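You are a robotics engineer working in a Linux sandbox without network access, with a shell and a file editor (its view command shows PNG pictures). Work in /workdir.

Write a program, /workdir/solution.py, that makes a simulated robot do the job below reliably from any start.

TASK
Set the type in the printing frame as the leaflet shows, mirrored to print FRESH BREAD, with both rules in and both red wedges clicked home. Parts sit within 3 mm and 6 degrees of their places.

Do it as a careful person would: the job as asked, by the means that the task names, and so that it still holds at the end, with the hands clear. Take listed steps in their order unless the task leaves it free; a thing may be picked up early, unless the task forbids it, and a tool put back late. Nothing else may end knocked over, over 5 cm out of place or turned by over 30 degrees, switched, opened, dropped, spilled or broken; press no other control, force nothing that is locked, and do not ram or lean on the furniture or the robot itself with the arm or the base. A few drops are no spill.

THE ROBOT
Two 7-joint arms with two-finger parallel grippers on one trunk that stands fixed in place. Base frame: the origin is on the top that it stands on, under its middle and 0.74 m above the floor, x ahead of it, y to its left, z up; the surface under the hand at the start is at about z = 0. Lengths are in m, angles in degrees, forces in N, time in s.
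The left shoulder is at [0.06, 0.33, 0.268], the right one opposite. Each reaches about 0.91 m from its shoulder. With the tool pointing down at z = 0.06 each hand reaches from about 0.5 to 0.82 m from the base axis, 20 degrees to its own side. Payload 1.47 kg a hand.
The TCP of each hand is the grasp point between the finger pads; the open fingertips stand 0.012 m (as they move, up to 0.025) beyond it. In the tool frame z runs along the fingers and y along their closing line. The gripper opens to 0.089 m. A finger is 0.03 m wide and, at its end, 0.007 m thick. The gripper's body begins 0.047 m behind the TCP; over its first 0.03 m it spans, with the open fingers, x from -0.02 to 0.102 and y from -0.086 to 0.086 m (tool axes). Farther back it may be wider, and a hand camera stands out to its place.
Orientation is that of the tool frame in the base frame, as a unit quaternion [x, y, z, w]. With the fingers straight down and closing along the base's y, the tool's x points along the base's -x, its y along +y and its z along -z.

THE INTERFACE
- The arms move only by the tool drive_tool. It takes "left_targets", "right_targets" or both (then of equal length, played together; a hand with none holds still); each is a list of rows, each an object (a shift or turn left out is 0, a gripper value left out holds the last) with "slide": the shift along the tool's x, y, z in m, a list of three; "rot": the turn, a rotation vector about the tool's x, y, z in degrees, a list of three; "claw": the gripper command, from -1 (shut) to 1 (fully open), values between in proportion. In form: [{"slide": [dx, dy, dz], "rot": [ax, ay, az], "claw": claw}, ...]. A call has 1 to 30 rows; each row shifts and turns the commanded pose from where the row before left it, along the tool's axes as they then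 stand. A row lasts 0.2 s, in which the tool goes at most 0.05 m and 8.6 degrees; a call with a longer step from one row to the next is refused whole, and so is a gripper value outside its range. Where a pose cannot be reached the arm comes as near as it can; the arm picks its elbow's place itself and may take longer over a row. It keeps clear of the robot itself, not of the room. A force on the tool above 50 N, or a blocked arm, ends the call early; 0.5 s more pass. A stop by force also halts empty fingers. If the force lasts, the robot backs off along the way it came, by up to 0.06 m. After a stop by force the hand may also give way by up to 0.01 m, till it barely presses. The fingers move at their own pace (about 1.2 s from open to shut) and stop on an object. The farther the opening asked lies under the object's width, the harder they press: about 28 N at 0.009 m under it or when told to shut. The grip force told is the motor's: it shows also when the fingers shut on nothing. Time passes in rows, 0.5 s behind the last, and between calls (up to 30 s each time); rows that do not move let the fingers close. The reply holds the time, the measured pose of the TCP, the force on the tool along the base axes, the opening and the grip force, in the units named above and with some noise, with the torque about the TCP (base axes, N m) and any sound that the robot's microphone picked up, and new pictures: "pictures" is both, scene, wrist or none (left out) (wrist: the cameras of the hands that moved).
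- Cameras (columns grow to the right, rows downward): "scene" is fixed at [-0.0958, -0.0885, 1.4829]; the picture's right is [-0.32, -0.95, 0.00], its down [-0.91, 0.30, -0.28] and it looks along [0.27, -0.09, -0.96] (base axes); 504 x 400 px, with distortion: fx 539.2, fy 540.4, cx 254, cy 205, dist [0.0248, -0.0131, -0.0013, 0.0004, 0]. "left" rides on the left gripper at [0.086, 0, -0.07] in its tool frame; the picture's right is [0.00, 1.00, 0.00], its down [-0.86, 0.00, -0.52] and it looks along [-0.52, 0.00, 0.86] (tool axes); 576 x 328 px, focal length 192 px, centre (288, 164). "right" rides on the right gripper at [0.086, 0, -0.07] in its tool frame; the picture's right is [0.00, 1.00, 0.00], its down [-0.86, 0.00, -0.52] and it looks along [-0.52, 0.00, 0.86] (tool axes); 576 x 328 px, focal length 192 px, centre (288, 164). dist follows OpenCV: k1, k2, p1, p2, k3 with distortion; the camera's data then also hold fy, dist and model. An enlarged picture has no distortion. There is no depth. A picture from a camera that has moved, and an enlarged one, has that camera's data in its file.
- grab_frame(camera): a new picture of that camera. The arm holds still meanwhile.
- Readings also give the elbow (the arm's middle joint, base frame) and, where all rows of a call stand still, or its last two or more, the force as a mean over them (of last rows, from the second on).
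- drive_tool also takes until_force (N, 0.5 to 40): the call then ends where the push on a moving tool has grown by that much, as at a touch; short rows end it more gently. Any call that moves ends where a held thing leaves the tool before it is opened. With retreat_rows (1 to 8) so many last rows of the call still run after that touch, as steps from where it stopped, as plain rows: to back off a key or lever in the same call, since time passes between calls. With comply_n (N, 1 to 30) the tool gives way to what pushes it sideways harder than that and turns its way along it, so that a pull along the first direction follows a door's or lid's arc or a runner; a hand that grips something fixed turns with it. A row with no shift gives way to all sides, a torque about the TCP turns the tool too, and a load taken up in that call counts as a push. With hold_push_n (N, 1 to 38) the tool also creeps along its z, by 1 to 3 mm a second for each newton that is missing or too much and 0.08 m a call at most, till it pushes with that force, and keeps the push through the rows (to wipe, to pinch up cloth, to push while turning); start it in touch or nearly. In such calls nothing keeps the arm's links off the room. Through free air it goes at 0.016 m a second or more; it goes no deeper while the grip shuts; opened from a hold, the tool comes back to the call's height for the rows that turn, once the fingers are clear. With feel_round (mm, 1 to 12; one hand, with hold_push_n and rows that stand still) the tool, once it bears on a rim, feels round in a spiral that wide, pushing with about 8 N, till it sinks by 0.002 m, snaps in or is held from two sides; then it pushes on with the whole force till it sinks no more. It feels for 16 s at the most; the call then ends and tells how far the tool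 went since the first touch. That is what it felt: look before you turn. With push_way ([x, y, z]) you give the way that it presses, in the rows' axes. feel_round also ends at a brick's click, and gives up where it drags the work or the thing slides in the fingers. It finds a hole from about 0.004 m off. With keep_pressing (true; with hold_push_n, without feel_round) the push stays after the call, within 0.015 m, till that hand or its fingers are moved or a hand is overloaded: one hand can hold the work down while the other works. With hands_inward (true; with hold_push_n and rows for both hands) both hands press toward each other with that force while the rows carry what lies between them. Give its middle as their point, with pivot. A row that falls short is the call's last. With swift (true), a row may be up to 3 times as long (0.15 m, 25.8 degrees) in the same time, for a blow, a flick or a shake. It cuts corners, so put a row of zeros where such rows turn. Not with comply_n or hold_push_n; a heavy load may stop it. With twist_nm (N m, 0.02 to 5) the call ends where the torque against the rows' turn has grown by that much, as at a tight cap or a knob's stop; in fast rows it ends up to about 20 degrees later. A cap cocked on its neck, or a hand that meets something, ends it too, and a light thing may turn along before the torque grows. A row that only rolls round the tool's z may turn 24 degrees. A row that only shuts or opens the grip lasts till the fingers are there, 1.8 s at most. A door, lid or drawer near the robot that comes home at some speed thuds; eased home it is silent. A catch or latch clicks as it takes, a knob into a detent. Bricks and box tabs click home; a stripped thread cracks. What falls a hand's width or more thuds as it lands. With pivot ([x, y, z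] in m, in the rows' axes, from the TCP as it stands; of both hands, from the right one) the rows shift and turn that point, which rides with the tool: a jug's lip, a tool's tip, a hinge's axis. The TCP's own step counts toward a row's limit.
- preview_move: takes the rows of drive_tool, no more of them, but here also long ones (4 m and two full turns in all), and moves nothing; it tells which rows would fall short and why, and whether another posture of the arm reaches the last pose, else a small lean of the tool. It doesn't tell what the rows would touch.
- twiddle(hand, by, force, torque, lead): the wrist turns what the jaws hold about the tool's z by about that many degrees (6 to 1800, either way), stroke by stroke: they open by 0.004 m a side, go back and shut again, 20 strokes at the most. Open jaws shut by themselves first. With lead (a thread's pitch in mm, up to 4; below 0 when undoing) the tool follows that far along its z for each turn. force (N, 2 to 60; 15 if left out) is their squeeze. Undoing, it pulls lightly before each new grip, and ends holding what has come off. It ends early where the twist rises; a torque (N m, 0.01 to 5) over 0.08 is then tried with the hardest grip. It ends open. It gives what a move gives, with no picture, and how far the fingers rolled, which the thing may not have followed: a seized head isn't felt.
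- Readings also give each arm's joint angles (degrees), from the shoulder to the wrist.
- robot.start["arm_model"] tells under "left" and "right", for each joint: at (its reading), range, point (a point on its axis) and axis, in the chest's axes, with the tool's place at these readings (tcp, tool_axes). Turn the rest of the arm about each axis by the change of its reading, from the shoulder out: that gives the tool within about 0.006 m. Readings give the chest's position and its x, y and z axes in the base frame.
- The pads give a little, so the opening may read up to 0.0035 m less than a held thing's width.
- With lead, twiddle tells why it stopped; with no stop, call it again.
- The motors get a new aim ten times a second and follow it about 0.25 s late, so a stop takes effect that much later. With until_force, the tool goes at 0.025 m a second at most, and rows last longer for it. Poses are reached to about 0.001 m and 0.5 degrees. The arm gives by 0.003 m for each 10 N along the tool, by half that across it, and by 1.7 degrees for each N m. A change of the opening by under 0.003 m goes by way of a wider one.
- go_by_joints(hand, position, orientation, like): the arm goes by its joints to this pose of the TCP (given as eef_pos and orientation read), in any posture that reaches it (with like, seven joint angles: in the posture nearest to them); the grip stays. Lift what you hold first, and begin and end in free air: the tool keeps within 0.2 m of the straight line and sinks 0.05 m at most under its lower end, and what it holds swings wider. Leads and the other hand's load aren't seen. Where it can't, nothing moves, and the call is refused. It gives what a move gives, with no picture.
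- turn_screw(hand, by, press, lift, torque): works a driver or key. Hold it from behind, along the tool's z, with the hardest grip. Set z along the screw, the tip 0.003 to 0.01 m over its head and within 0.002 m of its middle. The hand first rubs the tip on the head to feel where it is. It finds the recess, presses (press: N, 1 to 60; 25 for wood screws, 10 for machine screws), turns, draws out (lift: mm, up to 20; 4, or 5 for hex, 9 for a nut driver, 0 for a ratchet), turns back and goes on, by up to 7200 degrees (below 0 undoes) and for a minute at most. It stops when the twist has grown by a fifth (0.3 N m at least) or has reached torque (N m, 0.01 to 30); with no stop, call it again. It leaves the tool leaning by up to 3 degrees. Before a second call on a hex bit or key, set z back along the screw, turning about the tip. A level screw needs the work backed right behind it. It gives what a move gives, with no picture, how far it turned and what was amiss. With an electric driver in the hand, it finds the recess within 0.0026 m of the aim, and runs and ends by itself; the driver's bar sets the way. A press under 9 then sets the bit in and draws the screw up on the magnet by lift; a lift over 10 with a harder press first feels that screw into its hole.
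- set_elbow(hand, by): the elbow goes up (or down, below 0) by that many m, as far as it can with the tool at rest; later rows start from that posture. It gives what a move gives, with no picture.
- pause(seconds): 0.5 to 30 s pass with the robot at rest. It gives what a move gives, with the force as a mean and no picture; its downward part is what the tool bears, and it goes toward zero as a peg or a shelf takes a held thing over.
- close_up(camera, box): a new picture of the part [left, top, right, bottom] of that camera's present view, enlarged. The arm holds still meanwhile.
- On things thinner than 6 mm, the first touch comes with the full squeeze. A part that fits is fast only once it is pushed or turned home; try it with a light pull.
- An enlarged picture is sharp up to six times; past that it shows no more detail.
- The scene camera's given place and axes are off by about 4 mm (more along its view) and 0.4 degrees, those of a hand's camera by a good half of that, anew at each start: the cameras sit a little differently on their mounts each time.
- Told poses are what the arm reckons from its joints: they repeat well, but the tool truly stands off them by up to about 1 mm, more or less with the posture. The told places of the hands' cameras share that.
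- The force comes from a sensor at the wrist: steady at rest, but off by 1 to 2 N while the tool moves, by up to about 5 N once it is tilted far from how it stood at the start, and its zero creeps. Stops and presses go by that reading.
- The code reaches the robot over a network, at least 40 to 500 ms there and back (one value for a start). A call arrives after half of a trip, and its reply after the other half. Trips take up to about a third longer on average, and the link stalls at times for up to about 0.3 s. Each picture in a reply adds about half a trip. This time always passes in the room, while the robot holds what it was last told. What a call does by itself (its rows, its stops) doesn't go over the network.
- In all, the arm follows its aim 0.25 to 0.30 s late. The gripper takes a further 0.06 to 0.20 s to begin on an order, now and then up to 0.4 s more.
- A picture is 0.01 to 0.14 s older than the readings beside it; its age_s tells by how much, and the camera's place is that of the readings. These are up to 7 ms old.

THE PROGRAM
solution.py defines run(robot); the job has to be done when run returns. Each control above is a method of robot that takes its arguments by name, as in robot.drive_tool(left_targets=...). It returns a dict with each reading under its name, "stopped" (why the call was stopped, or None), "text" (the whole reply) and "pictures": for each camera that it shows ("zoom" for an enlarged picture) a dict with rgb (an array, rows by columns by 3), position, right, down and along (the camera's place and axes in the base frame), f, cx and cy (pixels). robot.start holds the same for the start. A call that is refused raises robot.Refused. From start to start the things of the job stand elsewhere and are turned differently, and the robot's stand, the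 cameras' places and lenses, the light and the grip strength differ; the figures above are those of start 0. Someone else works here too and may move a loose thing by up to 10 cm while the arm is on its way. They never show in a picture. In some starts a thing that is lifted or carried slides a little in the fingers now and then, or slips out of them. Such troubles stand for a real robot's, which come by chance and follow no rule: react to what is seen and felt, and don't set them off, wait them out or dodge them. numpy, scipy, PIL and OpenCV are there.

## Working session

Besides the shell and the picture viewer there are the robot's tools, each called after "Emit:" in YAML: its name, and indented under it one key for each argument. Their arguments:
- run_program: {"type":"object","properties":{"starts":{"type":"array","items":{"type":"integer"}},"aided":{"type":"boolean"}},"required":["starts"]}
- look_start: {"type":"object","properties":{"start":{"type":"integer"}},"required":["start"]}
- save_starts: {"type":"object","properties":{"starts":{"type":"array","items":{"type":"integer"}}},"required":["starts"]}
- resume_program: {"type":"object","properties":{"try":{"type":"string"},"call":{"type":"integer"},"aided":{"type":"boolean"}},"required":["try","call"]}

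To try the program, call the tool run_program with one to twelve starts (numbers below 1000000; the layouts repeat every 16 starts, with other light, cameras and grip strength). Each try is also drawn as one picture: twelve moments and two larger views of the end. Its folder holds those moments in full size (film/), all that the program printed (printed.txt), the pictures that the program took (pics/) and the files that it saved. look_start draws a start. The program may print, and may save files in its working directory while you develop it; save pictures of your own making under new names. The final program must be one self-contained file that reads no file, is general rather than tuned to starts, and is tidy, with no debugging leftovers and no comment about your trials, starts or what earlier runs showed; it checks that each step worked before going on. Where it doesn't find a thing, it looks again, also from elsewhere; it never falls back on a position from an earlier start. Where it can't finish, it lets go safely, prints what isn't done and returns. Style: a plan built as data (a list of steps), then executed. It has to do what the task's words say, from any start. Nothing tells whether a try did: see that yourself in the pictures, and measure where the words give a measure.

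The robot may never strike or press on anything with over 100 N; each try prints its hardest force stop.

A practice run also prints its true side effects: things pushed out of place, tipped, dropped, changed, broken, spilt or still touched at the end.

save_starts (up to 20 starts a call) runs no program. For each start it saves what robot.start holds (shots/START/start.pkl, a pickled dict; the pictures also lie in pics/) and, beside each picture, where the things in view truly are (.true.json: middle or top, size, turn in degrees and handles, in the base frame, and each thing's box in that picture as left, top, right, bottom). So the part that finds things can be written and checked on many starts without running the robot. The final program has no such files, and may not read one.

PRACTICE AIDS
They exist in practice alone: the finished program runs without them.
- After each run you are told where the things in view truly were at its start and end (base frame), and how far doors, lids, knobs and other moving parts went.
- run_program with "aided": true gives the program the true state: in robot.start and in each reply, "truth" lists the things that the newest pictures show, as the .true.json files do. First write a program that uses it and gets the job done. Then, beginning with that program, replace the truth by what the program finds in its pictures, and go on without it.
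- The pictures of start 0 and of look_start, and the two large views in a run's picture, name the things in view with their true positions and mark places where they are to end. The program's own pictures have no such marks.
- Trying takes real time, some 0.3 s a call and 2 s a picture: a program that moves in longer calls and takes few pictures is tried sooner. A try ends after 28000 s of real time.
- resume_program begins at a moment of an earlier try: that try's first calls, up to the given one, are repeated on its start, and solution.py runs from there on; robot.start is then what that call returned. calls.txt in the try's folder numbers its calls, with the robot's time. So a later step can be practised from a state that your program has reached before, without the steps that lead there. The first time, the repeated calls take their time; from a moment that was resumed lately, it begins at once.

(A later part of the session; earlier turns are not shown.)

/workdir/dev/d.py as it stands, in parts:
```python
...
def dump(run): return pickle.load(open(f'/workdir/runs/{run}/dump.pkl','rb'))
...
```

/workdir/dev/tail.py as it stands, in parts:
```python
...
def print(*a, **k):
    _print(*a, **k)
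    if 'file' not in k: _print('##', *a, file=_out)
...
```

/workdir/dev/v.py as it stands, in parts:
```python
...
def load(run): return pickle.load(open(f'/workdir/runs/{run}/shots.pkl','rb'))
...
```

Emit:
run_program:
  starts: [132,133,134,135,136,137,138,139,140,142]

```text
start 132: the program ran to its end; ended at 652 s after 564 calls; force stops 0; side effects: none; picture: runs/023_start132/film.png
truly, at the start (base frame, m): letter f block middle [0.307, -0.39, 0.016], turned 120.0 degrees; letter r block middle [0.381, -0.402, 0.016], turned 153.0 degrees; letter e block middle [0.125, -0.193, 0.012], turned -3.0 degrees; letter s block middle [0.154, 0.071, 0.012], turned 35.0 degrees; letter h block middle [0.351, -0.162, 0.012], turned -19.0 degrees; letter b block middle [0.331, -0.505, 0.012], turned 150.0 degrees; letter r block middle [0.422, -0.32, 0.016], turned 114.0 degrees; letter e block middle [0.305, 0.351, 0.016], turned 107.0 degrees; letter a block middle [0.37, 0.343, 0.016], turned -173.0 degrees; letter d block middle [0.482, 0.075, 0.012], turned -161.0 degrees; line rule middle [0.46, -0.066, 0.012], turned -73.0 degrees; line rule middle [0.11, -0.088, 0.012], turned -21.0 degrees; locking wedge middle [0.519, -0.261, 0.011], turned -168.0 degrees; locking wedge middle [0.134, 0.131, 0.011], turned -171.0 degrees; leaflet middle [0.64, -0.007, 0.133], turned -87.0 degrees; type tray middle [0.355, -0.325, 0.006], turned -90.0 degrees
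truly, at the end (base frame, m): letter f block middle [0.337, -0.069, 0.02], turned -90.0 degrees; letter r block middle [0.283, -0.04, 0.02], turned -90.0 degrees; letter e block middle [0.283, -0.01, 0.02], turned -90.0 degrees; letter s block middle [0.338, 0.02, 0.02], turned -90.0 degrees; letter h block middle [0.337, 0.05, 0.02], turned -90.0 degrees; letter b block middle [0.283, -0.071, 0.02], turned -90.0 degrees; letter r block middle [0.337, -0.04, 0.02], turned -90.0 degrees; letter e block middle [0.338, -0.009, 0.02], turned -90.0 degrees; letter a block middle [0.283, 0.021, 0.02], turned -90.0 degrees; letter d block middle [0.282, 0.054, 0.02], turned -90.0 degrees; line rule middle [0.38, -0.007, 0.02], turned -90.0 degrees; line rule middle [0.24, -0.005, 0.02], turned 90.0 degrees; locking wedge middle [0.283, 0.081, 0.019], turned -90.0 degrees; locking wedge middle [0.337, 0.076, 0.019], turned -90.0 degrees; type tray middle [0.264, 0.328, 0.006], turned -85.0 degrees; type tray middle [0.355, -0.325, 0.006], turned -90.0 degrees
Trouble with the wedge in the near row: the wedge lies otherwise than it did.
FRESH BREAD is set and locked.

start 133: the program ran to its end; ended at 748 s after 623 calls; force stops 0; side effects: none; picture: runs/023_start133/film.png
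truly, at the start (base frame, m): letter f block middle [0.106, -0.122, 0.012], turned 137.0 degrees; letter e block middle [0.418, -0.113, 0.012], turned -41.0 degrees; letter s block middle [0.456, 0.19, 0.012], turned -4.0 degrees; letter h block middle [0.341, -0.372, 0.016], turned -140.0 degrees; letter b block middle [0.239, -0.368, 0.016], turned 32.0 degrees; letter r block middle [0.225, -0.456, 0.016], turned 125.0 degrees; letter e block middle [0.242, 0.245, 0.016], turned -107.0 degrees; letter a block middle [0.077, 0.121, 0.012], turned -111.0 degrees; letter d block middle [0.431, -0.016, 0.012], turned 17.0 degrees; line rule middle [0.204, 0.114, 0.012], turned -11.0 degrees; line rule middle [0.294, -0.213, 0.012], turned 3.0 degrees; locking wedge middle [0.259, -0.306, 0.015], turned 119.0 degrees; locking wedge middle [0.014, 0.209, 0.011], turned -152.0 degrees; leaflet middle [0.6, -0.126, 0.133], turned -93.0 degrees; letter p block middle [0.311, -0.29, 0.016], turned -172.0 degrees; type tray middle [0.313, -0.362, 0.006], turned -88.0 degrees
truly, at the end (base frame, m): letter f block middle [0.287, -0.119, 0.02], turned -90.0 degrees; letter r block middle [0.233, -0.09, 0.02], turned -90.0 degrees; letter e block middle [0.288, -0.059, 0.02], turned -90.0 degrees; letter s block middle [0.287, -0.03, 0.02], turned -90.0 degrees; letter h block middle [0.287, 0.0, 0.02], turned -90.0 degrees; letter b block middle [0.232, -0.121, 0.02], turned -90.0 degrees; letter r block middle [0.288, -0.09, 0.02], turned -90.0 degrees; letter e block middle [0.233, -0.06, 0.02], turned -90.0 degrees; letter a block middle [0.232, -0.029, 0.02], turned -90.0 degrees; letter d block middle [0.233, 0.005, 0.02], turned -90.0 degrees; line rule middle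 [0.33, -0.056, 0.02], turned -90.0 degrees; line rule middle [0.19, -0.056, 0.02], turned 90.0 degrees; locking wedge middle [0.287, 0.026, 0.019], turned 90.0 degrees; locking wedge middle [0.233, 0.03, 0.019], turned 90.0 degrees; letter o block middle [0.243, 0.377, 0.016], turned -94.0 degrees; type tray middle [0.313, -0.362, 0.006], turned -88.0 degrees
Trouble with the F in the far row: the F slipped out of the fingers.
Trouble with the H in the far row: the H lies otherwise than it did.
Trouble with the wedge in the far row: the fingers missed the wedge.
Trouble with the rule in the far slot: the rule is no longer where it was.
FRESH BREAD is set and locked.

start 134: the program ran to its end; ended at 861 s after 516 calls; force stops 1, the hardest at 50 N; side effects: none; picture: runs/023_start134/film.png
truly, at the start (base frame, m): letter f block middle [0.223, -0.198, 0.012], turned 35.0 degrees; letter r block middle [0.314, -0.56, 0.012], turned 38.0 degrees; letter e block middle [0.522, -0.384, 0.015], turned -103.0 degrees; letter s block middle [0.535, 0.253, 0.012], turned -42.0 degrees; letter h block middle [0.166, -0.455, 0.012], turned -105.0 degrees; letter b block middle [0.499, -0.172, 0.012], turned 72.0 degrees; letter r block middle [0.299, -0.434, 0.016], turned 128.0 degrees; letter e block middle [0.399, 0.302, 0.016], turned 164.0 degrees; letter a block middle [0.326, 0.398, 0.016], turned 43.0 degrees; letter d block middle [0.22, 0.257, 0.016], turned -34.0 degrees; line rule middle [0.439, 0.121, 0.012], turned -174.0 degrees; line rule middle [0.117, -0.043, 0.012], turned 125.0 degrees; locking wedge middle [0.449, -0.42, 0.015], turned 76.0 degrees; locking wedge middle [0.427, 0.045, 0.011], turned -180.0 degrees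; type tray middle [0.355, -0.375, 0.006], turned -90.0 degrees; letter p block middle [0.355, -0.303, 0.016], turned -173.0 degrees
truly, at the end (base frame, m): letter f block middle [0.336, -0.119, 0.02], turned -90.0 degrees; letter r block middle [0.283, -0.09, 0.02], turned -90.0 degrees; letter e block middle [0.283, -0.06, 0.02], turned -90.0 degrees; letter s block middle [0.338, -0.03, 0.02], turned -90.0 degrees; letter h block middle [0.337, 0.0, 0.02], turned -90.0 degrees; letter b block middle [0.283, -0.121, 0.02], turned -90.0 degrees; letter r block middle [0.337, -0.09, 0.02], turned -90.0 degrees; letter e block middle [0.338, -0.059, 0.02], turned -90.0 degrees; letter a block middle [0.283, -0.029, 0.02], turned -90.0 degrees; letter d block middle [0.282, 0.003, 0.02], turned -90.0 degrees; line rule middle [0.38, -0.056, 0.02], turned 90.0 degrees; line rule middle [0.24, -0.055, 0.02], turned -90.0 degrees; locking wedge middle [0.283, 0.03, 0.019], turned 90.0 degrees; locking wedge middle [0.337, 0.026, 0.019], turned 90.0 degrees; letter o block middle [0.216, 0.368, 0.016], turned -78.0 degrees; type tray middle [0.355, -0.375, 0.006], turned -90.0 degrees
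Trouble with the E in the far row: the E is no longer where it was.
FRESH BREAD is set and locked.

start 135: the program ran to its end; ended at 922 s after 618 calls; force stops 0; side effects: none; picture: runs/023_start135/film.png
truly, at the start (base frame, m): letter f block middle [0.42, -0.403, 0.016], turned -3.0 degrees; letter r block middle [0.324, -0.301, 0.016], turned -66.0 degrees; letter e block middle [0.123, -0.235, 0.012], turned -64.0 degrees; letter s block middle [0.448, 0.142, 0.012], turned -51.0 degrees; letter h block middle [0.455, -0.09, 0.012], turned 9.0 degrees; letter b block middle [0.262, -0.309, 0.016], turned 15.0 degrees; letter r block middle [0.111, -0.054, 0.012], turned -63.0 degrees; letter e block middle [0.405, 0.413, 0.016], turned 47.0 degrees; letter d block middle [0.077, 0.176, 0.012], turned 167.0 degrees; line rule middle [0.227, 0.159, 0.012], turned 3.0 degrees; line rule middle [0.323, -0.167, 0.012], turned -175.0 degrees; locking wedge middle [0.431, -0.492, 0.011], turned -24.0 degrees; locking wedge middle [0.489, -0.007, 0.011], turned 154.0 degrees; leaflet middle [0.663, -0.02, 0.133], turned -91.0 degrees; type tray middle [0.362, -0.318, 0.006], turned -90.0 degrees; letter k block middle [0.38, 0.296, 0.016], turned -83.0 degrees
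truly, at the end (base frame, m): letter f block middle [0.337, -0.069, 0.02], turned -90.0 degrees; letter r block middle [0.337, -0.04, 0.02], turned -90.0 degrees; letter e block middle [0.283, -0.01, 0.02], turned -90.0 degrees; letter s block middle [0.338, 0.02, 0.02], turned -90.0 degrees; letter h block middle [0.337, 0.05, 0.02], turned -90.0 degrees; letter b block middle [0.283, -0.071, 0.02], turned -90.0 degrees; letter r block middle [0.283, -0.04, 0.02], turned -90.0 degrees; letter e block middle [0.337, -0.01, 0.02], turned -90.0 degrees; letter a block middle [0.283, 0.021, 0.02], turned -90.0 degrees; letter d block middle [0.283, 0.053, 0.02], turned -90.0 degrees; line rule middle [0.24, -0.005, 0.02], turned -90.0 degrees; line rule middle [0.38, -0.006, 0.02], turned -90.0 degrees; locking wedge middle [0.337, 0.076, 0.019], turned 90.0 degrees; locking wedge middle [0.283, 0.08, 0.019], turned 90.0 degrees; letter o block middle [0.29, 0.433, 0.016], turned -85.0 degrees; type tray middle [0.374, 0.367, 0.006], turned -85.0 degrees
Trouble with the E in the far row: the E is no longer where it was.
Trouble with the A in the near row: the A slipped out of the fingers.
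Trouble with the D in the near row: the fingers missed the D.
Trouble with the D in the near row: the fingers missed the D.
FRESH BREAD is set and locked.

start 136: the program ran to its end; ended at 419 s after 381 calls; force stops 0; side effects: none; picture: runs/023_start136/film.png
truly, at the start (base frame, m): letter f block middle [0.409, -0.292, 0.016], turned -177.0 degrees; letter r block middle [0.378, -0.502, 0.012], turned -10.0 degrees; letter e block middle [0.133, -0.04, 0.012], turned -122.0 degrees; letter s block middle [0.462, 0.024, 0.012], turned -98.0 degrees; letter h block middle [0.237, -0.331, 0.016], turned -92.0 degrees; letter b block middle [0.471, -0.081, 0.012], turned -40.0 degrees; letter r block middle [0.427, -0.392, 0.016], turned 130.0 degrees; letter e block middle [0.205, 0.496, 0.012], turned -115.0 degrees; letter a block middle [0.392, 0.157, 0.012], turned -30.0 degrees; letter d block middle [0.443, 0.395, 0.016], turned 161.0 degrees; line rule middle [0.131, 0.069, 0.012], turned 33.0 degrees; line rule middle [0.322, -0.159, 0.012], turned 0.0 degrees; locking wedge middle [0.311, -0.4, 0.015], turned 14.0 degrees; locking wedge middle [0.472, 0.157, 0.011], turned -116.0 degrees; leaflet middle [0.639, -0.041, 0.133], turned -94.0 degrees; letter k block middle [0.355, 0.253, 0.016], turned -88.0 degrees
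truly, at the end (base frame, m): letter f block middle [0.409, -0.292, 0.016], turned -177.0 degrees; letter r block middle [0.378, -0.502, 0.012], turned -10.0 degrees; letter e block middle [0.133, -0.04, 0.012], turned -122.0 degrees; letter s block middle [0.462, 0.024, 0.012], turned -98.0 degrees; letter h block middle [0.237, -0.331, 0.016], turned -92.0 degrees; letter b block middle [0.471, -0.081, 0.012], turned -40.0 degrees; letter r block middle [0.427, -0.392, 0.016], turned 130.0 degrees; letter a block middle [0.392, 0.157, 0.012], turned -30.0 degrees; letter d block middle [0.443, 0.395, 0.016], turned 161.0 degrees; line rule middle [0.131, 0.069, 0.012], turned 33.0 degrees; line rule middle [0.322, -0.159, 0.012], turned 0.0 degrees; locking wedge middle [0.311, -0.4, 0.015], turned 14.0 degrees; locking wedge middle [0.472, 0.157, 0.011], turned -116.0 degrees; letter o block middle [0.277, 0.397, 0.016], turned -90.0 degrees; type tray middle [0.355, 0.325, 0.006], turned -90.0 degrees; type tray middle [0.332, -0.314, 0.006], turned -93.0 degrees
Cannot find the parts: not found: D.
Not done: find the parts; set the F in the far row; set the R in the far row; set the E in the far row; set the S in the far row; set the H in the far row; set the B in the near row; set the R in the near row; set the E in the near row; set the A in the near row; set the D in the near row; set the wedge in the far row; set the wedge in the near row; set the rule in the far slot; set the rule in the near slot; check the whole frame; take the hands away.

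start 137: the program ran to its end; ended at 1132 s after 664 calls; force stops 0; side effects: none; picture: runs/023_start137/film.png
truly, at the start (base frame, m): letter f block middle [0.293, -0.389, 0.016], turned -111.0 degrees; letter r block middle [0.474, -0.338, 0.012], turned 100.0 degrees; letter e block middle [0.154, -0.218, 0.012], turned 157.0 degrees; letter s block middle [0.402, 0.303, 0.016], turned -144.0 degrees; letter h block middle [0.375, -0.398, 0.016], turned -115.0 degrees; letter b block middle [0.376, -0.286, 0.016], turned -5.0 degrees; letter r block middle [0.229, -0.387, 0.016], turned -6.0 degrees; letter e block middle [0.329, 0.44, 0.012], turned -180.0 degrees; letter d block middle [0.241, 0.465, 0.012], turned -54.0 degrees; line rule middle [0.327, 0.09, 0.012], turned -19.0 degrees; line rule middle [0.431, -0.14, 0.012], turned 71.0 degrees; locking wedge middle [0.331, -0.545, 0.011], turned 175.0 degrees; locking wedge middle [0.451, -0.006, 0.011], turned 23.0 degrees; leaflet middle [0.589, -0.089, 0.133], turned -90.0 degrees; letter p block middle [0.305, -0.303, 0.016], turned -173.0 degrees; type tray middle [0.305, -0.375, 0.006], turned -90.0 degrees
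truly, at the end (base frame, m): letter f block middle [0.287, -0.119, 0.02], turned -90.0 degrees; letter r block middle [0.233, -0.09, 0.02], turned -90.0 degrees; letter e block middle [0.233, -0.06, 0.02], turned -90.0 degrees; letter s block middle [0.288, -0.03, 0.02], turned -90.0 degrees; letter h block middle [0.287, 0.0, 0.02], turned -90.0 degrees; letter b block middle [0.233, -0.121, 0.02], turned -90.0 degrees; letter r block middle [0.287, -0.09, 0.02], turned -90.0 degrees; letter e block middle [0.288, -0.059, 0.02], turned -90.0 degrees; letter a block middle [0.233, -0.029, 0.02], turned -90.0 degrees; letter d block middle [0.233, 0.003, 0.02], turned -90.0 degrees; line rule middle [0.19, -0.055, 0.02], turned 90.0 degrees; line rule middle [0.33, -0.057, 0.02], turned 90.0 degrees; locking wedge middle [0.287, 0.026, 0.019], turned -90.0 degrees; locking wedge middle [0.233, 0.03, 0.019], turned 90.0 degrees; type tray middle [0.305, -0.375, 0.006], turned -90.0 degrees; letter p block middle [0.305, -0.303, 0.016], turned -173.0 degrees
Trouble with the F in the far row: the fingers missed the F.
Trouble with the rule in the near slot: the rule slipped out of the fingers.
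Trouble with the rule in the near slot: the rule is no longer where it was.
FRESH BREAD is set and locked.

start 138: the program ran to its end; ended at 690 s after 550 calls; force stops 0; side effects: none; picture: runs/023_start138/film.png
truly, at the start (base frame, m): letter f block middle [0.521, 0.026, 0.012], turned 112.0 degrees; letter r block middle [0.424, -0.158, 0.016], turned 16.0 degrees; letter e block middle [0.456, -0.039, 0.012], turned -73.0 degrees; letter s block middle [0.478, 0.091, 0.012], turned -59.0 degrees; letter h block middle [0.103, -0.154, 0.012], turned 138.0 degrees; letter b block middle [0.425, -0.428, 0.012], turned 68.0 degrees; letter r block middle [0.299, -0.401, 0.012], turned -53.0 degrees; letter e block middle [0.455, 0.527, 0.016], turned 108.0 degrees; letter a block middle [0.468, 0.199, 0.012], turned 128.0 degrees; letter d block middle [0.176, 0.301, 0.012], turned 23.0 degrees; line rule middle [0.336, 0.284, 0.012], turned -11.0 degrees; line rule middle [0.293, -0.069, 0.012], turned 9.0 degrees; locking wedge middle [0.272, -0.176, 0.015], turned 58.0 degrees; locking wedge middle [0.272, 0.429, 0.015], turned -160.0 degrees; letter p block middle [0.355, -0.153, 0.016], turned -173.0 degrees; type tray middle [0.355, -0.225, 0.006], turned -90.0 degrees
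truly, at the end (base frame, m): letter f block middle [0.337, 0.031, 0.02], turned -90.0 degrees; letter r block middle [0.337, 0.06, 0.02], turned -90.0 degrees; letter e block middle [0.337, 0.091, 0.02], turned -90.0 degrees; letter s block middle [0.336, 0.12, 0.02], turned -90.0 degrees; letter h block middle [0.337, 0.15, 0.02], turned -90.0 degrees; letter b block middle [0.282, 0.029, 0.02], turned -90.0 degrees; letter r block middle [0.282, 0.06, 0.02], turned -90.0 degrees; letter e block middle [0.283, 0.09, 0.02], turned -90.0 degrees; letter a block middle [0.283, 0.121, 0.02], turned -90.0 degrees; letter d block middle [0.283, 0.154, 0.02], turned -90.0 degrees; line rule middle [0.24, 0.094, 0.02], turned -90.0 degrees; line rule middle [0.38, 0.094, 0.02], turned 90.0 degrees; locking wedge middle [0.337, 0.176, 0.019], turned 90.0 degrees; locking wedge middle [0.283, 0.181, 0.019], turned 90.0 degrees; letter o block middle [0.286, 0.525, 0.016], turned -83.0 degrees; type tray middle [0.372, 0.463, 0.006], turned -83.0 degrees
FRESH BREAD is set and locked.

start 139: the program ran to its end; ended at 718 s after 506 calls; force stops 0; side effects: none; picture: runs/023_start139/film.png
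truly, at the start (base frame, m): letter f block middle [0.307, -0.738, 0.012], turned -39.0 degrees; letter r block middle [0.534, -0.452, 0.012], turned -135.0 degrees; letter e block middle [0.436, -0.462, 0.012], turned -46.0 degrees; letter s block middle [0.445, 0.169, 0.016], turned -170.0 degrees; letter b block middle [0.218, -0.639, 0.016], turned -35.0 degrees; letter r block middle [0.162, -0.496, 0.016], turned -100.0 degrees; letter e block middle [0.294, 0.079, 0.016], turned 14.0 degrees; letter d block middle [0.413, 0.108, 0.016], turned 21.0 degrees; line rule middle [0.344, -0.055, 0.012], turned 1.0 degrees; line rule middle [0.341, -0.363, 0.012], turned -6.0 degrees; locking wedge middle [0.279, -0.505, 0.015], turned -173.0 degrees; locking wedge middle [0.392, 0.293, 0.015], turned 69.0 degrees; letter k block middle [0.353, 0.106, 0.016], turned -70.0 degrees; leaflet middle [0.629, -0.176, 0.133], turned -94.0 degrees; letter p block middle [0.233, -0.479, 0.016], turned 179.0 degrees; type tray middle [0.33, 0.175, 0.006], turned -72.0 degrees
truly, at the end (base frame, m): letter f block middle [0.337, -0.269, 0.02], turned -90.0 degrees; letter r block middle [0.282, -0.24, 0.02], turned -90.0 degrees; letter e block middle [0.282, -0.21, 0.02], turned -90.0 degrees; letter s block middle [0.337, -0.18, 0.02], turned -90.0 degrees; letter h block middle [0.337, -0.15, 0.02], turned -90.0 degrees; letter b block middle [0.283, -0.271, 0.02], turned -90.0 degrees; letter r block middle [0.337, -0.24, 0.02], turned -90.0 degrees; letter e block middle [0.337, -0.209, 0.02], turned -90.0 degrees; letter a block middle [0.283, -0.179, 0.02], turned -90.0 degrees; letter d block middle [0.283, -0.147, 0.02], turned -90.0 degrees; line rule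 middle [0.24, -0.206, 0.02], turned 90.0 degrees; line rule middle [0.38, -0.206, 0.02], turned 90.0 degrees; locking wedge middle [0.337, -0.124, 0.019], turned -90.0 degrees; locking wedge middle [0.283, -0.12, 0.019], turned -90.0 degrees; type tray middle [0.224, -0.551, 0.006], turned -97.0 degrees; letter p block middle [0.233, -0.479, 0.016], turned 179.0 degrees
FRESH BREAD is set and locked.

start 140: the program ran to its end; ended at 600 s after 509 calls; force stops 0; side effects: none; picture: runs/023_start140/film.png
truly, at the start (base frame, m): letter f block middle [0.451, -0.003, 0.012], turned -53.0 degrees; letter r block middle [0.163, -0.038, 0.012], turned -117.0 degrees; letter e block middle [0.489, -0.152, 0.012], turned 21.0 degrees; letter s block middle [0.158, 0.242, 0.012], turned -74.0 degrees; letter h block middle [0.141, -0.429, 0.012], turned -29.0 degrees; letter b block middle [0.358, -0.516, 0.012], turned -119.0 degrees; letter r block middle [0.296, -0.227, 0.016], turned -56.0 degrees; letter e block middle [0.24, 0.37, 0.012], turned -147.0 degrees; letter a block middle [0.465, 0.277, 0.016], turned 169.0 degrees; letter d block middle [0.449, 0.129, 0.012], turned -66.0 degrees; line rule middle [0.307, 0.145, 0.012], turned 5.0 degrees; line rule middle [0.372, -0.148, 0.012], turned 12.0 degrees; locking wedge middle [0.371, -0.346, 0.015], turned 81.0 degrees; locking wedge middle [0.137, 0.156, 0.011], turned -86.0 degrees; leaflet middle [0.633, -0.021, 0.133], turned -90.0 degrees; printed proof pad middle [0.64, -0.42, 0.003], turned -95.0 degrees
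truly, at the end (base frame, m): letter f block middle [0.337, -0.069, 0.02], turned -90.0 degrees; letter r block middle [0.283, -0.04, 0.02], turned -90.0 degrees; letter e block middle [0.338, -0.01, 0.02], turned -90.0 degrees; letter s block middle [0.338, 0.02, 0.02], turned -90.0 degrees; letter h block middle [0.338, 0.05, 0.02], turned -90.0 degrees; letter b block middle [0.284, -0.071, 0.02], turned -90.0 degrees; letter r block middle [0.337, -0.04, 0.02], turned -90.0 degrees; letter e block middle [0.282, -0.01, 0.02], turned -90.0 degrees; letter a block middle [0.283, 0.021, 0.02], turned -90.0 degrees; letter d block middle [0.283, 0.054, 0.02], turned -90.0 degrees; line rule middle [0.24, -0.006, 0.02], turned -90.0 degrees; line rule middle [0.38, -0.006, 0.02], turned 90.0 degrees; locking wedge middle [0.337, 0.076, 0.019], turned 90.0 degrees; locking wedge middle [0.283, 0.08, 0.019], turned 90.0 degrees; letter o block middle [0.323, 0.418, 0.016], turned -95.0 degrees; type tray middle [0.394, 0.339, 0.006], turned -95.0 degrees
FRESH BREAD is set and locked.

start 142: the program ran to its end; ended at 795 s after 579 calls; force stops 0; side effects: none; picture: runs/023_start142/film.png
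truly, at the start (base frame, m): letter f block middle [0.463, -0.139, 0.012], turned 151.0 degrees; letter r block middle [0.224, -0.623, 0.012], turned -96.0 degrees; letter s block middle [0.471, 0.285, 0.016], turned 63.0 degrees; letter h block middle [0.405, -0.439, 0.016], turned -159.0 degrees; letter b block middle [0.521, -0.317, 0.012], turned -88.0 degrees; letter r block middle [0.304, -0.506, 0.016], turned -81.0 degrees; letter e block middle [0.504, 0.015, 0.012], turned 96.0 degrees; letter d block middle [0.386, 0.313, 0.016], turned -178.0 degrees; line rule middle [0.422, -0.006, 0.012], turned 112.0 degrees; line rule middle [0.461, -0.257, 0.012], turned -169.0 degrees; locking wedge middle [0.25, -0.511, 0.015], turned -44.0 degrees; letter p block middle [0.355, -0.353, 0.016], turned -173.0 degrees; leaflet middle [0.657, -0.099, 0.133], turned -89.0 degrees; type tray middle [0.355, -0.425, 0.006], turned -90.0 degrees; letter k block middle [0.366, 0.194, 0.016], turned -99.0 degrees; printed proof pad middle [0.64, -0.52, 0.003], turned -95.0 degrees
truly, at the end (base frame, m): letter f block middle [0.337, -0.169, 0.02], turned -90.0 degrees; letter r block middle [0.338, -0.139, 0.02], turned -90.0 degrees; letter e block middle [0.338, -0.109, 0.02], turned -90.0 degrees; letter s block middle [0.338, -0.08, 0.02], turned -90.0 degrees; letter h block middle [0.337, -0.049, 0.02], turned -90.0 degrees; letter b block middle [0.283, -0.171, 0.02], turned -90.0 degrees; letter r block middle [0.283, -0.14, 0.02], turned -90.0 degrees; letter e block middle [0.283, -0.11, 0.02], turned -90.0 degrees; letter a block middle [0.283, -0.079, 0.02], turned -90.0 degrees; letter d block middle [0.283, -0.046, 0.02], turned -90.0 degrees;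 line rule middle [0.24, -0.106, 0.02], turned 90.0 degrees; line rule middle [0.38, -0.106, 0.02], turned -90.0 degrees; locking wedge middle [0.337, -0.024, 0.019], turned 90.0 degrees; locking wedge middle [0.283, -0.019, 0.019], turned 90.0 degrees; type tray middle [0.355, -0.425, 0.006], turned -90.0 degrees; letter p block middle [0.355, -0.353, 0.016], turned -173.0 degrees
Trouble with the E in the near row: it does not sit as it should.
FRESH BREAD is set and locked.
```

```bash
cd /workdir/runs/023_start136; ls; cut -c1-220 log.txt | grep -n -e "identify" -e find_parts -e examine -e fallen -e mount | head -150
```

```text
calls.txt
dump.pkl
film
film.png
log.txt
pics
printed.txt
solution.py
2:   mount 4 [-0.07  1.87  0.09] [ 0.06 -0.16 -0.09] frame <0.3104 -0.0003 0.0000 y-89.9 t0.0> res [(0.1, -0.2, -0.0), (-0.3, 0.0, -0.2), (0.1, 0.2, 0.0), (0.0, 0.0, 0.2)] leaflet <0.5435 -0.0456 0.0000 y-93.0 t0.0>
5:   mount 4 [-1.4   0.9  -1.88] [-0.06  0.03  0.04] frame <0.3099 -0.0003 0.0000 y-90.0 t0.0> res [(-0.3, 0.1, -0.3), (0.1, 0.0, 0.1), (-0.0, 0.2, 0.3), (0.2, -0.3, -0.2)] leaflet <0.5435 -0.0456 0.0000 y-93.0 t0.0>
6:> find_parts () t=92 cpu=12 sw [19, 23]
7:  < identify (right, type, [ 0.24 -0.33  0.  ]) -> Part(H <0.2359 -0.3353 0.0016 y-91.7 t0.1>)
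8:  < identify (right, type, [ 0.13 -0.04  0.  ]) -> Part(E <0.1301 -0.0412 -0.0023 y-122.4 t0.1>)
9:  < identify (right, type, [ 0.35 -0.16  0.  ]) -> Part(rule <0.3217 -0.1610 -0.0011 y0.1 t1.6>)
10:  < identify (right, type, [0.17 0.09 0.  ]) -> Part(rule <0.1294 0.0680 0.0005 y32.9 t0.7>)
11:  < identify (right, type, [ 0.47 -0.08  0.  ]) -> Part(B <0.4707 -0.0819 -0.0009 y-39.9 t0.5>)
12:  < identify (right, type, [0.46 0.02 0.  ]) -> Part(S <0.4620 0.0234 -0.0029 y-98.2 t0.7>)
13:  < identify (right, type, [ 0.41 -0.29  0.  ]) -> Part(F <0.4106 -0.2984 -0.0022 y-176.8 t2.8>)
14:  < identify (right, type, [ 0.43 -0.39  0.  ]) -> Part(R <0.4277 -0.3983 0.0001 y130.3 t0.8>)
15:  < identify (right, type, [ 0.6 -0.4  0. ]) -> None
16:  < identify (right, type, [ 0.6  -0.37  0.  ]) -> None
17:  < identify (right, type, [ 0.59 -0.43  0.  ]) -> None
18:  < identify (right, type, [ 0.24 -0.32  0.  ]) -> None
19:  < identify (right, type, [0.39 0.16 0.  ]) -> Part(A <0.3915 0.1574 -0.0025 y-29.9 t1.2>)
20:  < identify (right, wedge, [ 0.31 -0.4   0.  ]) -> Part(wedge <0.3102 -0.4004 0.0040 y14.0 t0.3>)
21:  < identify (right, type, [ 0.38 -0.5   0.  ]) -> Part(R <0.3757 -0.5034 -0.0017 y-11.4 t3.0>)
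22:  < identify (right, type, [ 0.6  -0.44  0.  ]) -> None
23:  < identify (right, type, [ 0.61 -0.41  0.  ]) -> None
24:  < identify (right, type, [ 0.34 -0.24  0.  ]) -> Part(P <0.3351 -0.2418 0.0030 y-176.4 t0.1>)
25:  < identify (right, type, [ 0.6  -0.41  0.  ]) -> None
26:  < identify (right, type, [ 0.61 -0.38  0.  ]) -> None
27:  < identify (right, type, [ 0.6  -0.44  0.  ]) -> None
28:  < identify (right, type, [ 0.23 -0.35  0.  ]) -> None
29:  < identify (right, type, [ 0.67 -0.4   0.  ]) -> None
30:  < identify (right, type, [ 0.67 -0.43  0.  ]) -> None
31:  < identify (right, type, [ 0.67 -0.46  0.  ]) -> None
32:  < identify (right, type, [ 0.63 -0.46  0.  ]) -> None
33:  < identify (right, type, [ 0.62 -0.39  0.  ]) -> None
34:  < identify (right, type, [ 0.65 -0.39  0.  ]) -> None
35:  < identify (left, wedge, [0.47 0.15 0.  ]) -> Part(wedge <0.4707 0.1545 0.0020 y64.0 t0.1>)
36:  < identify (left, type, [0.44 0.4  0.  ]) -> Part(D <0.4432 0.3985 0.0003 y161.9 t1.3>)
37:  < identify (left, type, [0.28 0.4  0.  ]) -> Part(O <0.2763 0.3979 0.0033 y88.1 t3.8>)
38:  < identify (left, type, [0.35 0.25 0.  ]) -> Part(K <0.3543 0.2488 0.0010 y-86.7 t7.1>)
39:  < identify (left, type, [0.43 0.4  0.  ]) -> Part(O <0.4404 0.3971 0.0011 y-18.9 t5.8>)
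40:  < identify (left, type, [0.21 0.5  0.  ]) -> Part(E <0.2043 0.4948 -0.0019 y-115.8 t2.5>)
41:  < identify (right, type, [ 0.68 -0.42  0.  ]) -> None
42:  < identify (right, type, [ 0.68 -0.39  0.  ]) -> None
43:  < identify (right, type, [ 0.68 -0.45  0.  ]) -> None
44:  < identify (right, type, [ 0.67 -0.47  0.  ]) -> None
45:  < identify (right, type, [ 0.62 -0.47  0.  ]) -> None
46:  < identify (right, type, [ 0.61 -0.37  0.  ]) -> None
47:  < identify (right, type, [ 0.6 -0.4  0. ]) -> None
48:  < identify (right, type, [ 0.6  -0.37  0.  ]) -> None
49:  < identify (right, type, [ 0.6  -0.43  0.  ]) -> None
50:  < identify (right, type, [0.37 0.19 0.  ]) -> None
51:  < identify (right, type, [0.37 0.19 0.  ]) -> None
52:  < identify (right, type, [ 0.6 -0.4  0. ]) -> None
53:  < identify (right, type, [ 0.6  -0.37  0.  ]) -> None
54:  < identify (right, type, [ 0.6  -0.43  0.  ]) -> None
55:  < identify (right, type, [ 0.61 -0.38  0.  ]) -> None
56:  < identify (right, type, [ 0.6  -0.41  0.  ]) -> None
57:  < identify (right, type, [ 0.6  -0.43  0.  ]) -> None
58:  < identify (right, type, [ 0.6  -0.46  0.  ]) -> None
59:  < identify (right, type, [ 0.64 -0.39  0.  ]) -> None
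60:> examine (type, [ 0.6  -0.68  0.  ]) t=236 cpu=35 sw [30, 8]
61:    fallen D [163, 164, 165, 166] 0.361 near end <0.5905 -0.6744 0.0032 y-164.6 t2.4> | near end 0.383 t7, near end 0.361 t2, top 0.359 t4, top 0.359 t4, left side 0.352 t2, left side 0.352 t13, far end 0.340 t3
62:  < identify (right, type, [ 0.59 -0.46  0.  ]) -> None
63:  < identify (right, type, [ 0.67 -0.43  0.  ]) -> None
64:  < identify (right, type, [ 0.66 -0.46  0.  ]) -> None
66:  < identify (left, type, [0.43 0.4  0.  ]) -> Part(O <0.4418 0.3948 0.0053 y-18.9 t1.4>)
67:> examine (type, [0.6  0.68 0.  ]) t=295 cpu=49 sw [39, 19]
68:    fallen D [192, 193, 194, 195] 0.344 left side <0.5923 0.6730 0.0020 y69.8 t2.1> | left side 0.344 t2, top 0.340 t4, top 0.340 t4, top 0.337 t6, top 0.337 t6, right side 0.323 t1, near end 0.321 t3
69:  < identify (right, type, [ 0.67 -0.46  0.  ]) -> None
70:  < identify (right, type, [ 0.68 -0.4   0.  ]) -> None
71:  < identify (right, type, [ 0.68 -0.43  0.  ]) -> None
72:  < identify (right, type, [ 0.65 -0.38  0.  ]) -> None
73:> examine (type, [0.62 0.67 0.  ]) t=383 cpu=62 sw [10, 29]
74:    fallen D [220, 221, 222, 223] 0.403 far end <0.6000 0.6932 0.0075 y91.5 t5.7> | far end 0.425 t17, far end 0.403 t6, top 0.375 t4, top 0.375 t4, top 0.373 t4, top 0.373 t4, left side 0.358 t4
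```

View /workdir/runs/023_start136/film.png

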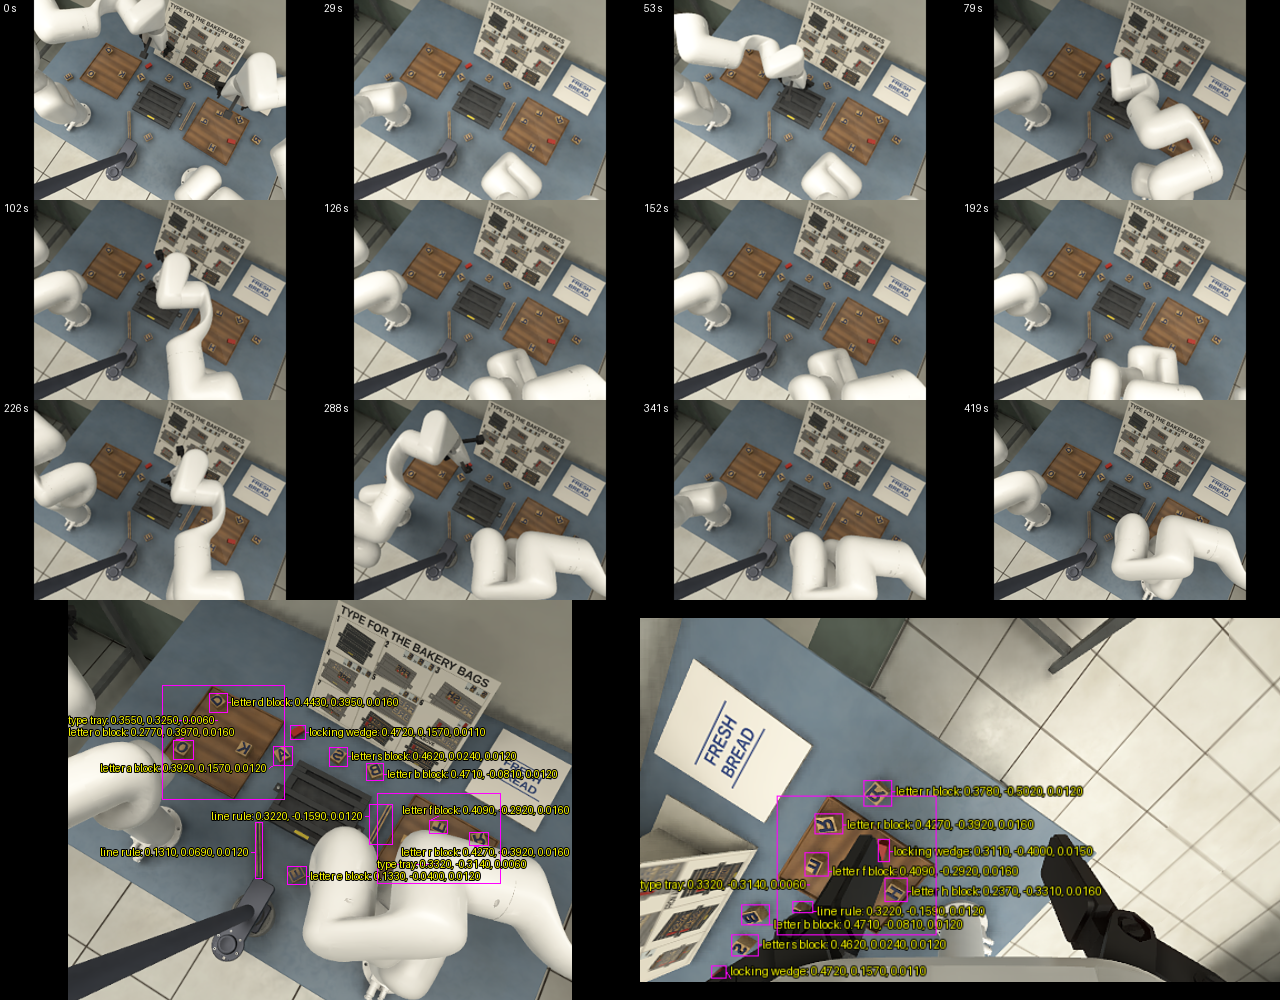

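```bash
cd /workdir/dev; cat d.py; cat t29.py; python3 - <<'E'
import pickle, numpy as np
D=pickle.load(open('/workdir/runs/023_start136/dump.pkl','rb'))
for i,p in enumerate(D['pics']):
    if p['who'][1]=='identify' and p['tool'][1,3]>0: print(i,p['who'],p['tool'][:3,3].round(3), round(p['f']))
E
```

```text
from all import *
import pickle,glob,v
np.set_printoptions(precision=2, suppress=True, linewidth=220, legacy='1.25')
def dump(run): return pickle.load(open(f'/workdir/runs/{run}/dump.pkl','rb'))
def view_of(p):
    t=p['told']; w=View(dict(rgb=cv2.imdecode(p['jpg'],-1),position=t[:3,3],right=t[:3,0],down=t[:3,1],along=t[:3,2],f=p['f'],cx=p['centre'][0]+.5,cy=p['centre'][1]+.5),p['mount'],p['screens']); return w
def overlay(view,kind,pose,k=2,others=()):
    im=cv2.resize(view.rgb.astype(np.uint8),None,fx=k,fy=k,interpolation=cv2.INTER_CUBIC)
    if pose is not None:
        e=visible_edges(view,kind,pose,others)
        for q in (view.project(carry(pose,e.points))+.5)*k-.5: cv2.circle(im,tuple(np.round(q*16).astype(int)),20,(0,255,0),-1,cv2.LINE_AA,4)
    return im
def show(run,nums,path='/tmp/a.png',cols=2,scale=0.6):
    D=dump(run); ims=[]
    for n in nums:
        f=[x for x in D['fits'] if x[2]==n]; w=view_of(D['pics'][n])
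        ims.append(overlay(w,f[-1][1],f[-1][4]) if f else overlay(w,None,None))
    v.montage(ims,cols,path,scale,nums)
if __name__=='__main__':
    import sys; show(sys.argv[1],list(map(int,sys.argv[2].split(','))),cols=int(sys.argv[3]) if len(sys.argv)>3 else 2,scale=float(sys.argv[4]) if len(sys.argv)>4 else 0.6)
from d import *
import sys,time
class R:
    start=pickle.load(open('/workdir/shots/4/start.pkl','rb'))
    Refused=KeyError
def job_of(run):
    D=dump(run); job=Job(R(),places_in_order()); T=job.table
    T.frame,T.leaflet=D['frame'],D['leaflet']; T.loose=[Part(k,p) for k,p in D['loose']]
    T.set={Place(k,po,x):Part(k,p) for k,po,x,p in D['set']}
    T.views=[view_of(p) for p in D['pics'] if p['who'][0]=='scan']
    return job,D
if __name__=='__main__':
    job,D=job_of('018_start20'); T=job.table
    S=T.lying('S')[0]; print(offset_of(inverse(T.frame)@S.pose)*np.r_[1000,1000,1000,57.3,57.3,57.3])
    for turn in (0,90,180,270):
        for pitch in (0,-12,12,-24,24):
            h=Hold('S','foot',turn,pitch); f=[x for sp in (-0.004,SPARE) for x in finger_boxes(S.pose@h.tool,h.width+sp)]
            print(turn,pitch,'%.1f'%(1000*clearance(f,T.low(S))),[round(job.strain(a,S.pose@h.tool,h.width+SPARE,S),1) for a in job.arms])
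    n=len(D['pics']); w=[view_of(D['pics'][i]) for i in range(n) if D['pics'][i]['who'][1]=='identify'][-4:]
    v.montage([overlay(x,'S',S.pose) for x in w],2,'/tmp/a.png',0.6,[0,1,2,3])
77 ['look', 'identify'] [0.305 0.038 0.321] 1092
79 ['look', 'identify'] [0.305 0.038 0.321] 1142
85 ['look', 'identify'] [0.419 0.331 0.319] 1142
86 ['look', 'identify'] [0.419 0.331 0.319] 1142
87 ['look', 'identify'] [0.419 0.331 0.319] 1142
92 ['look', 'identify'] [0.29  0.606 0.321] 1149
187 ['look', 'identify'] [0.416 0.392 0.32 ] 1142
```

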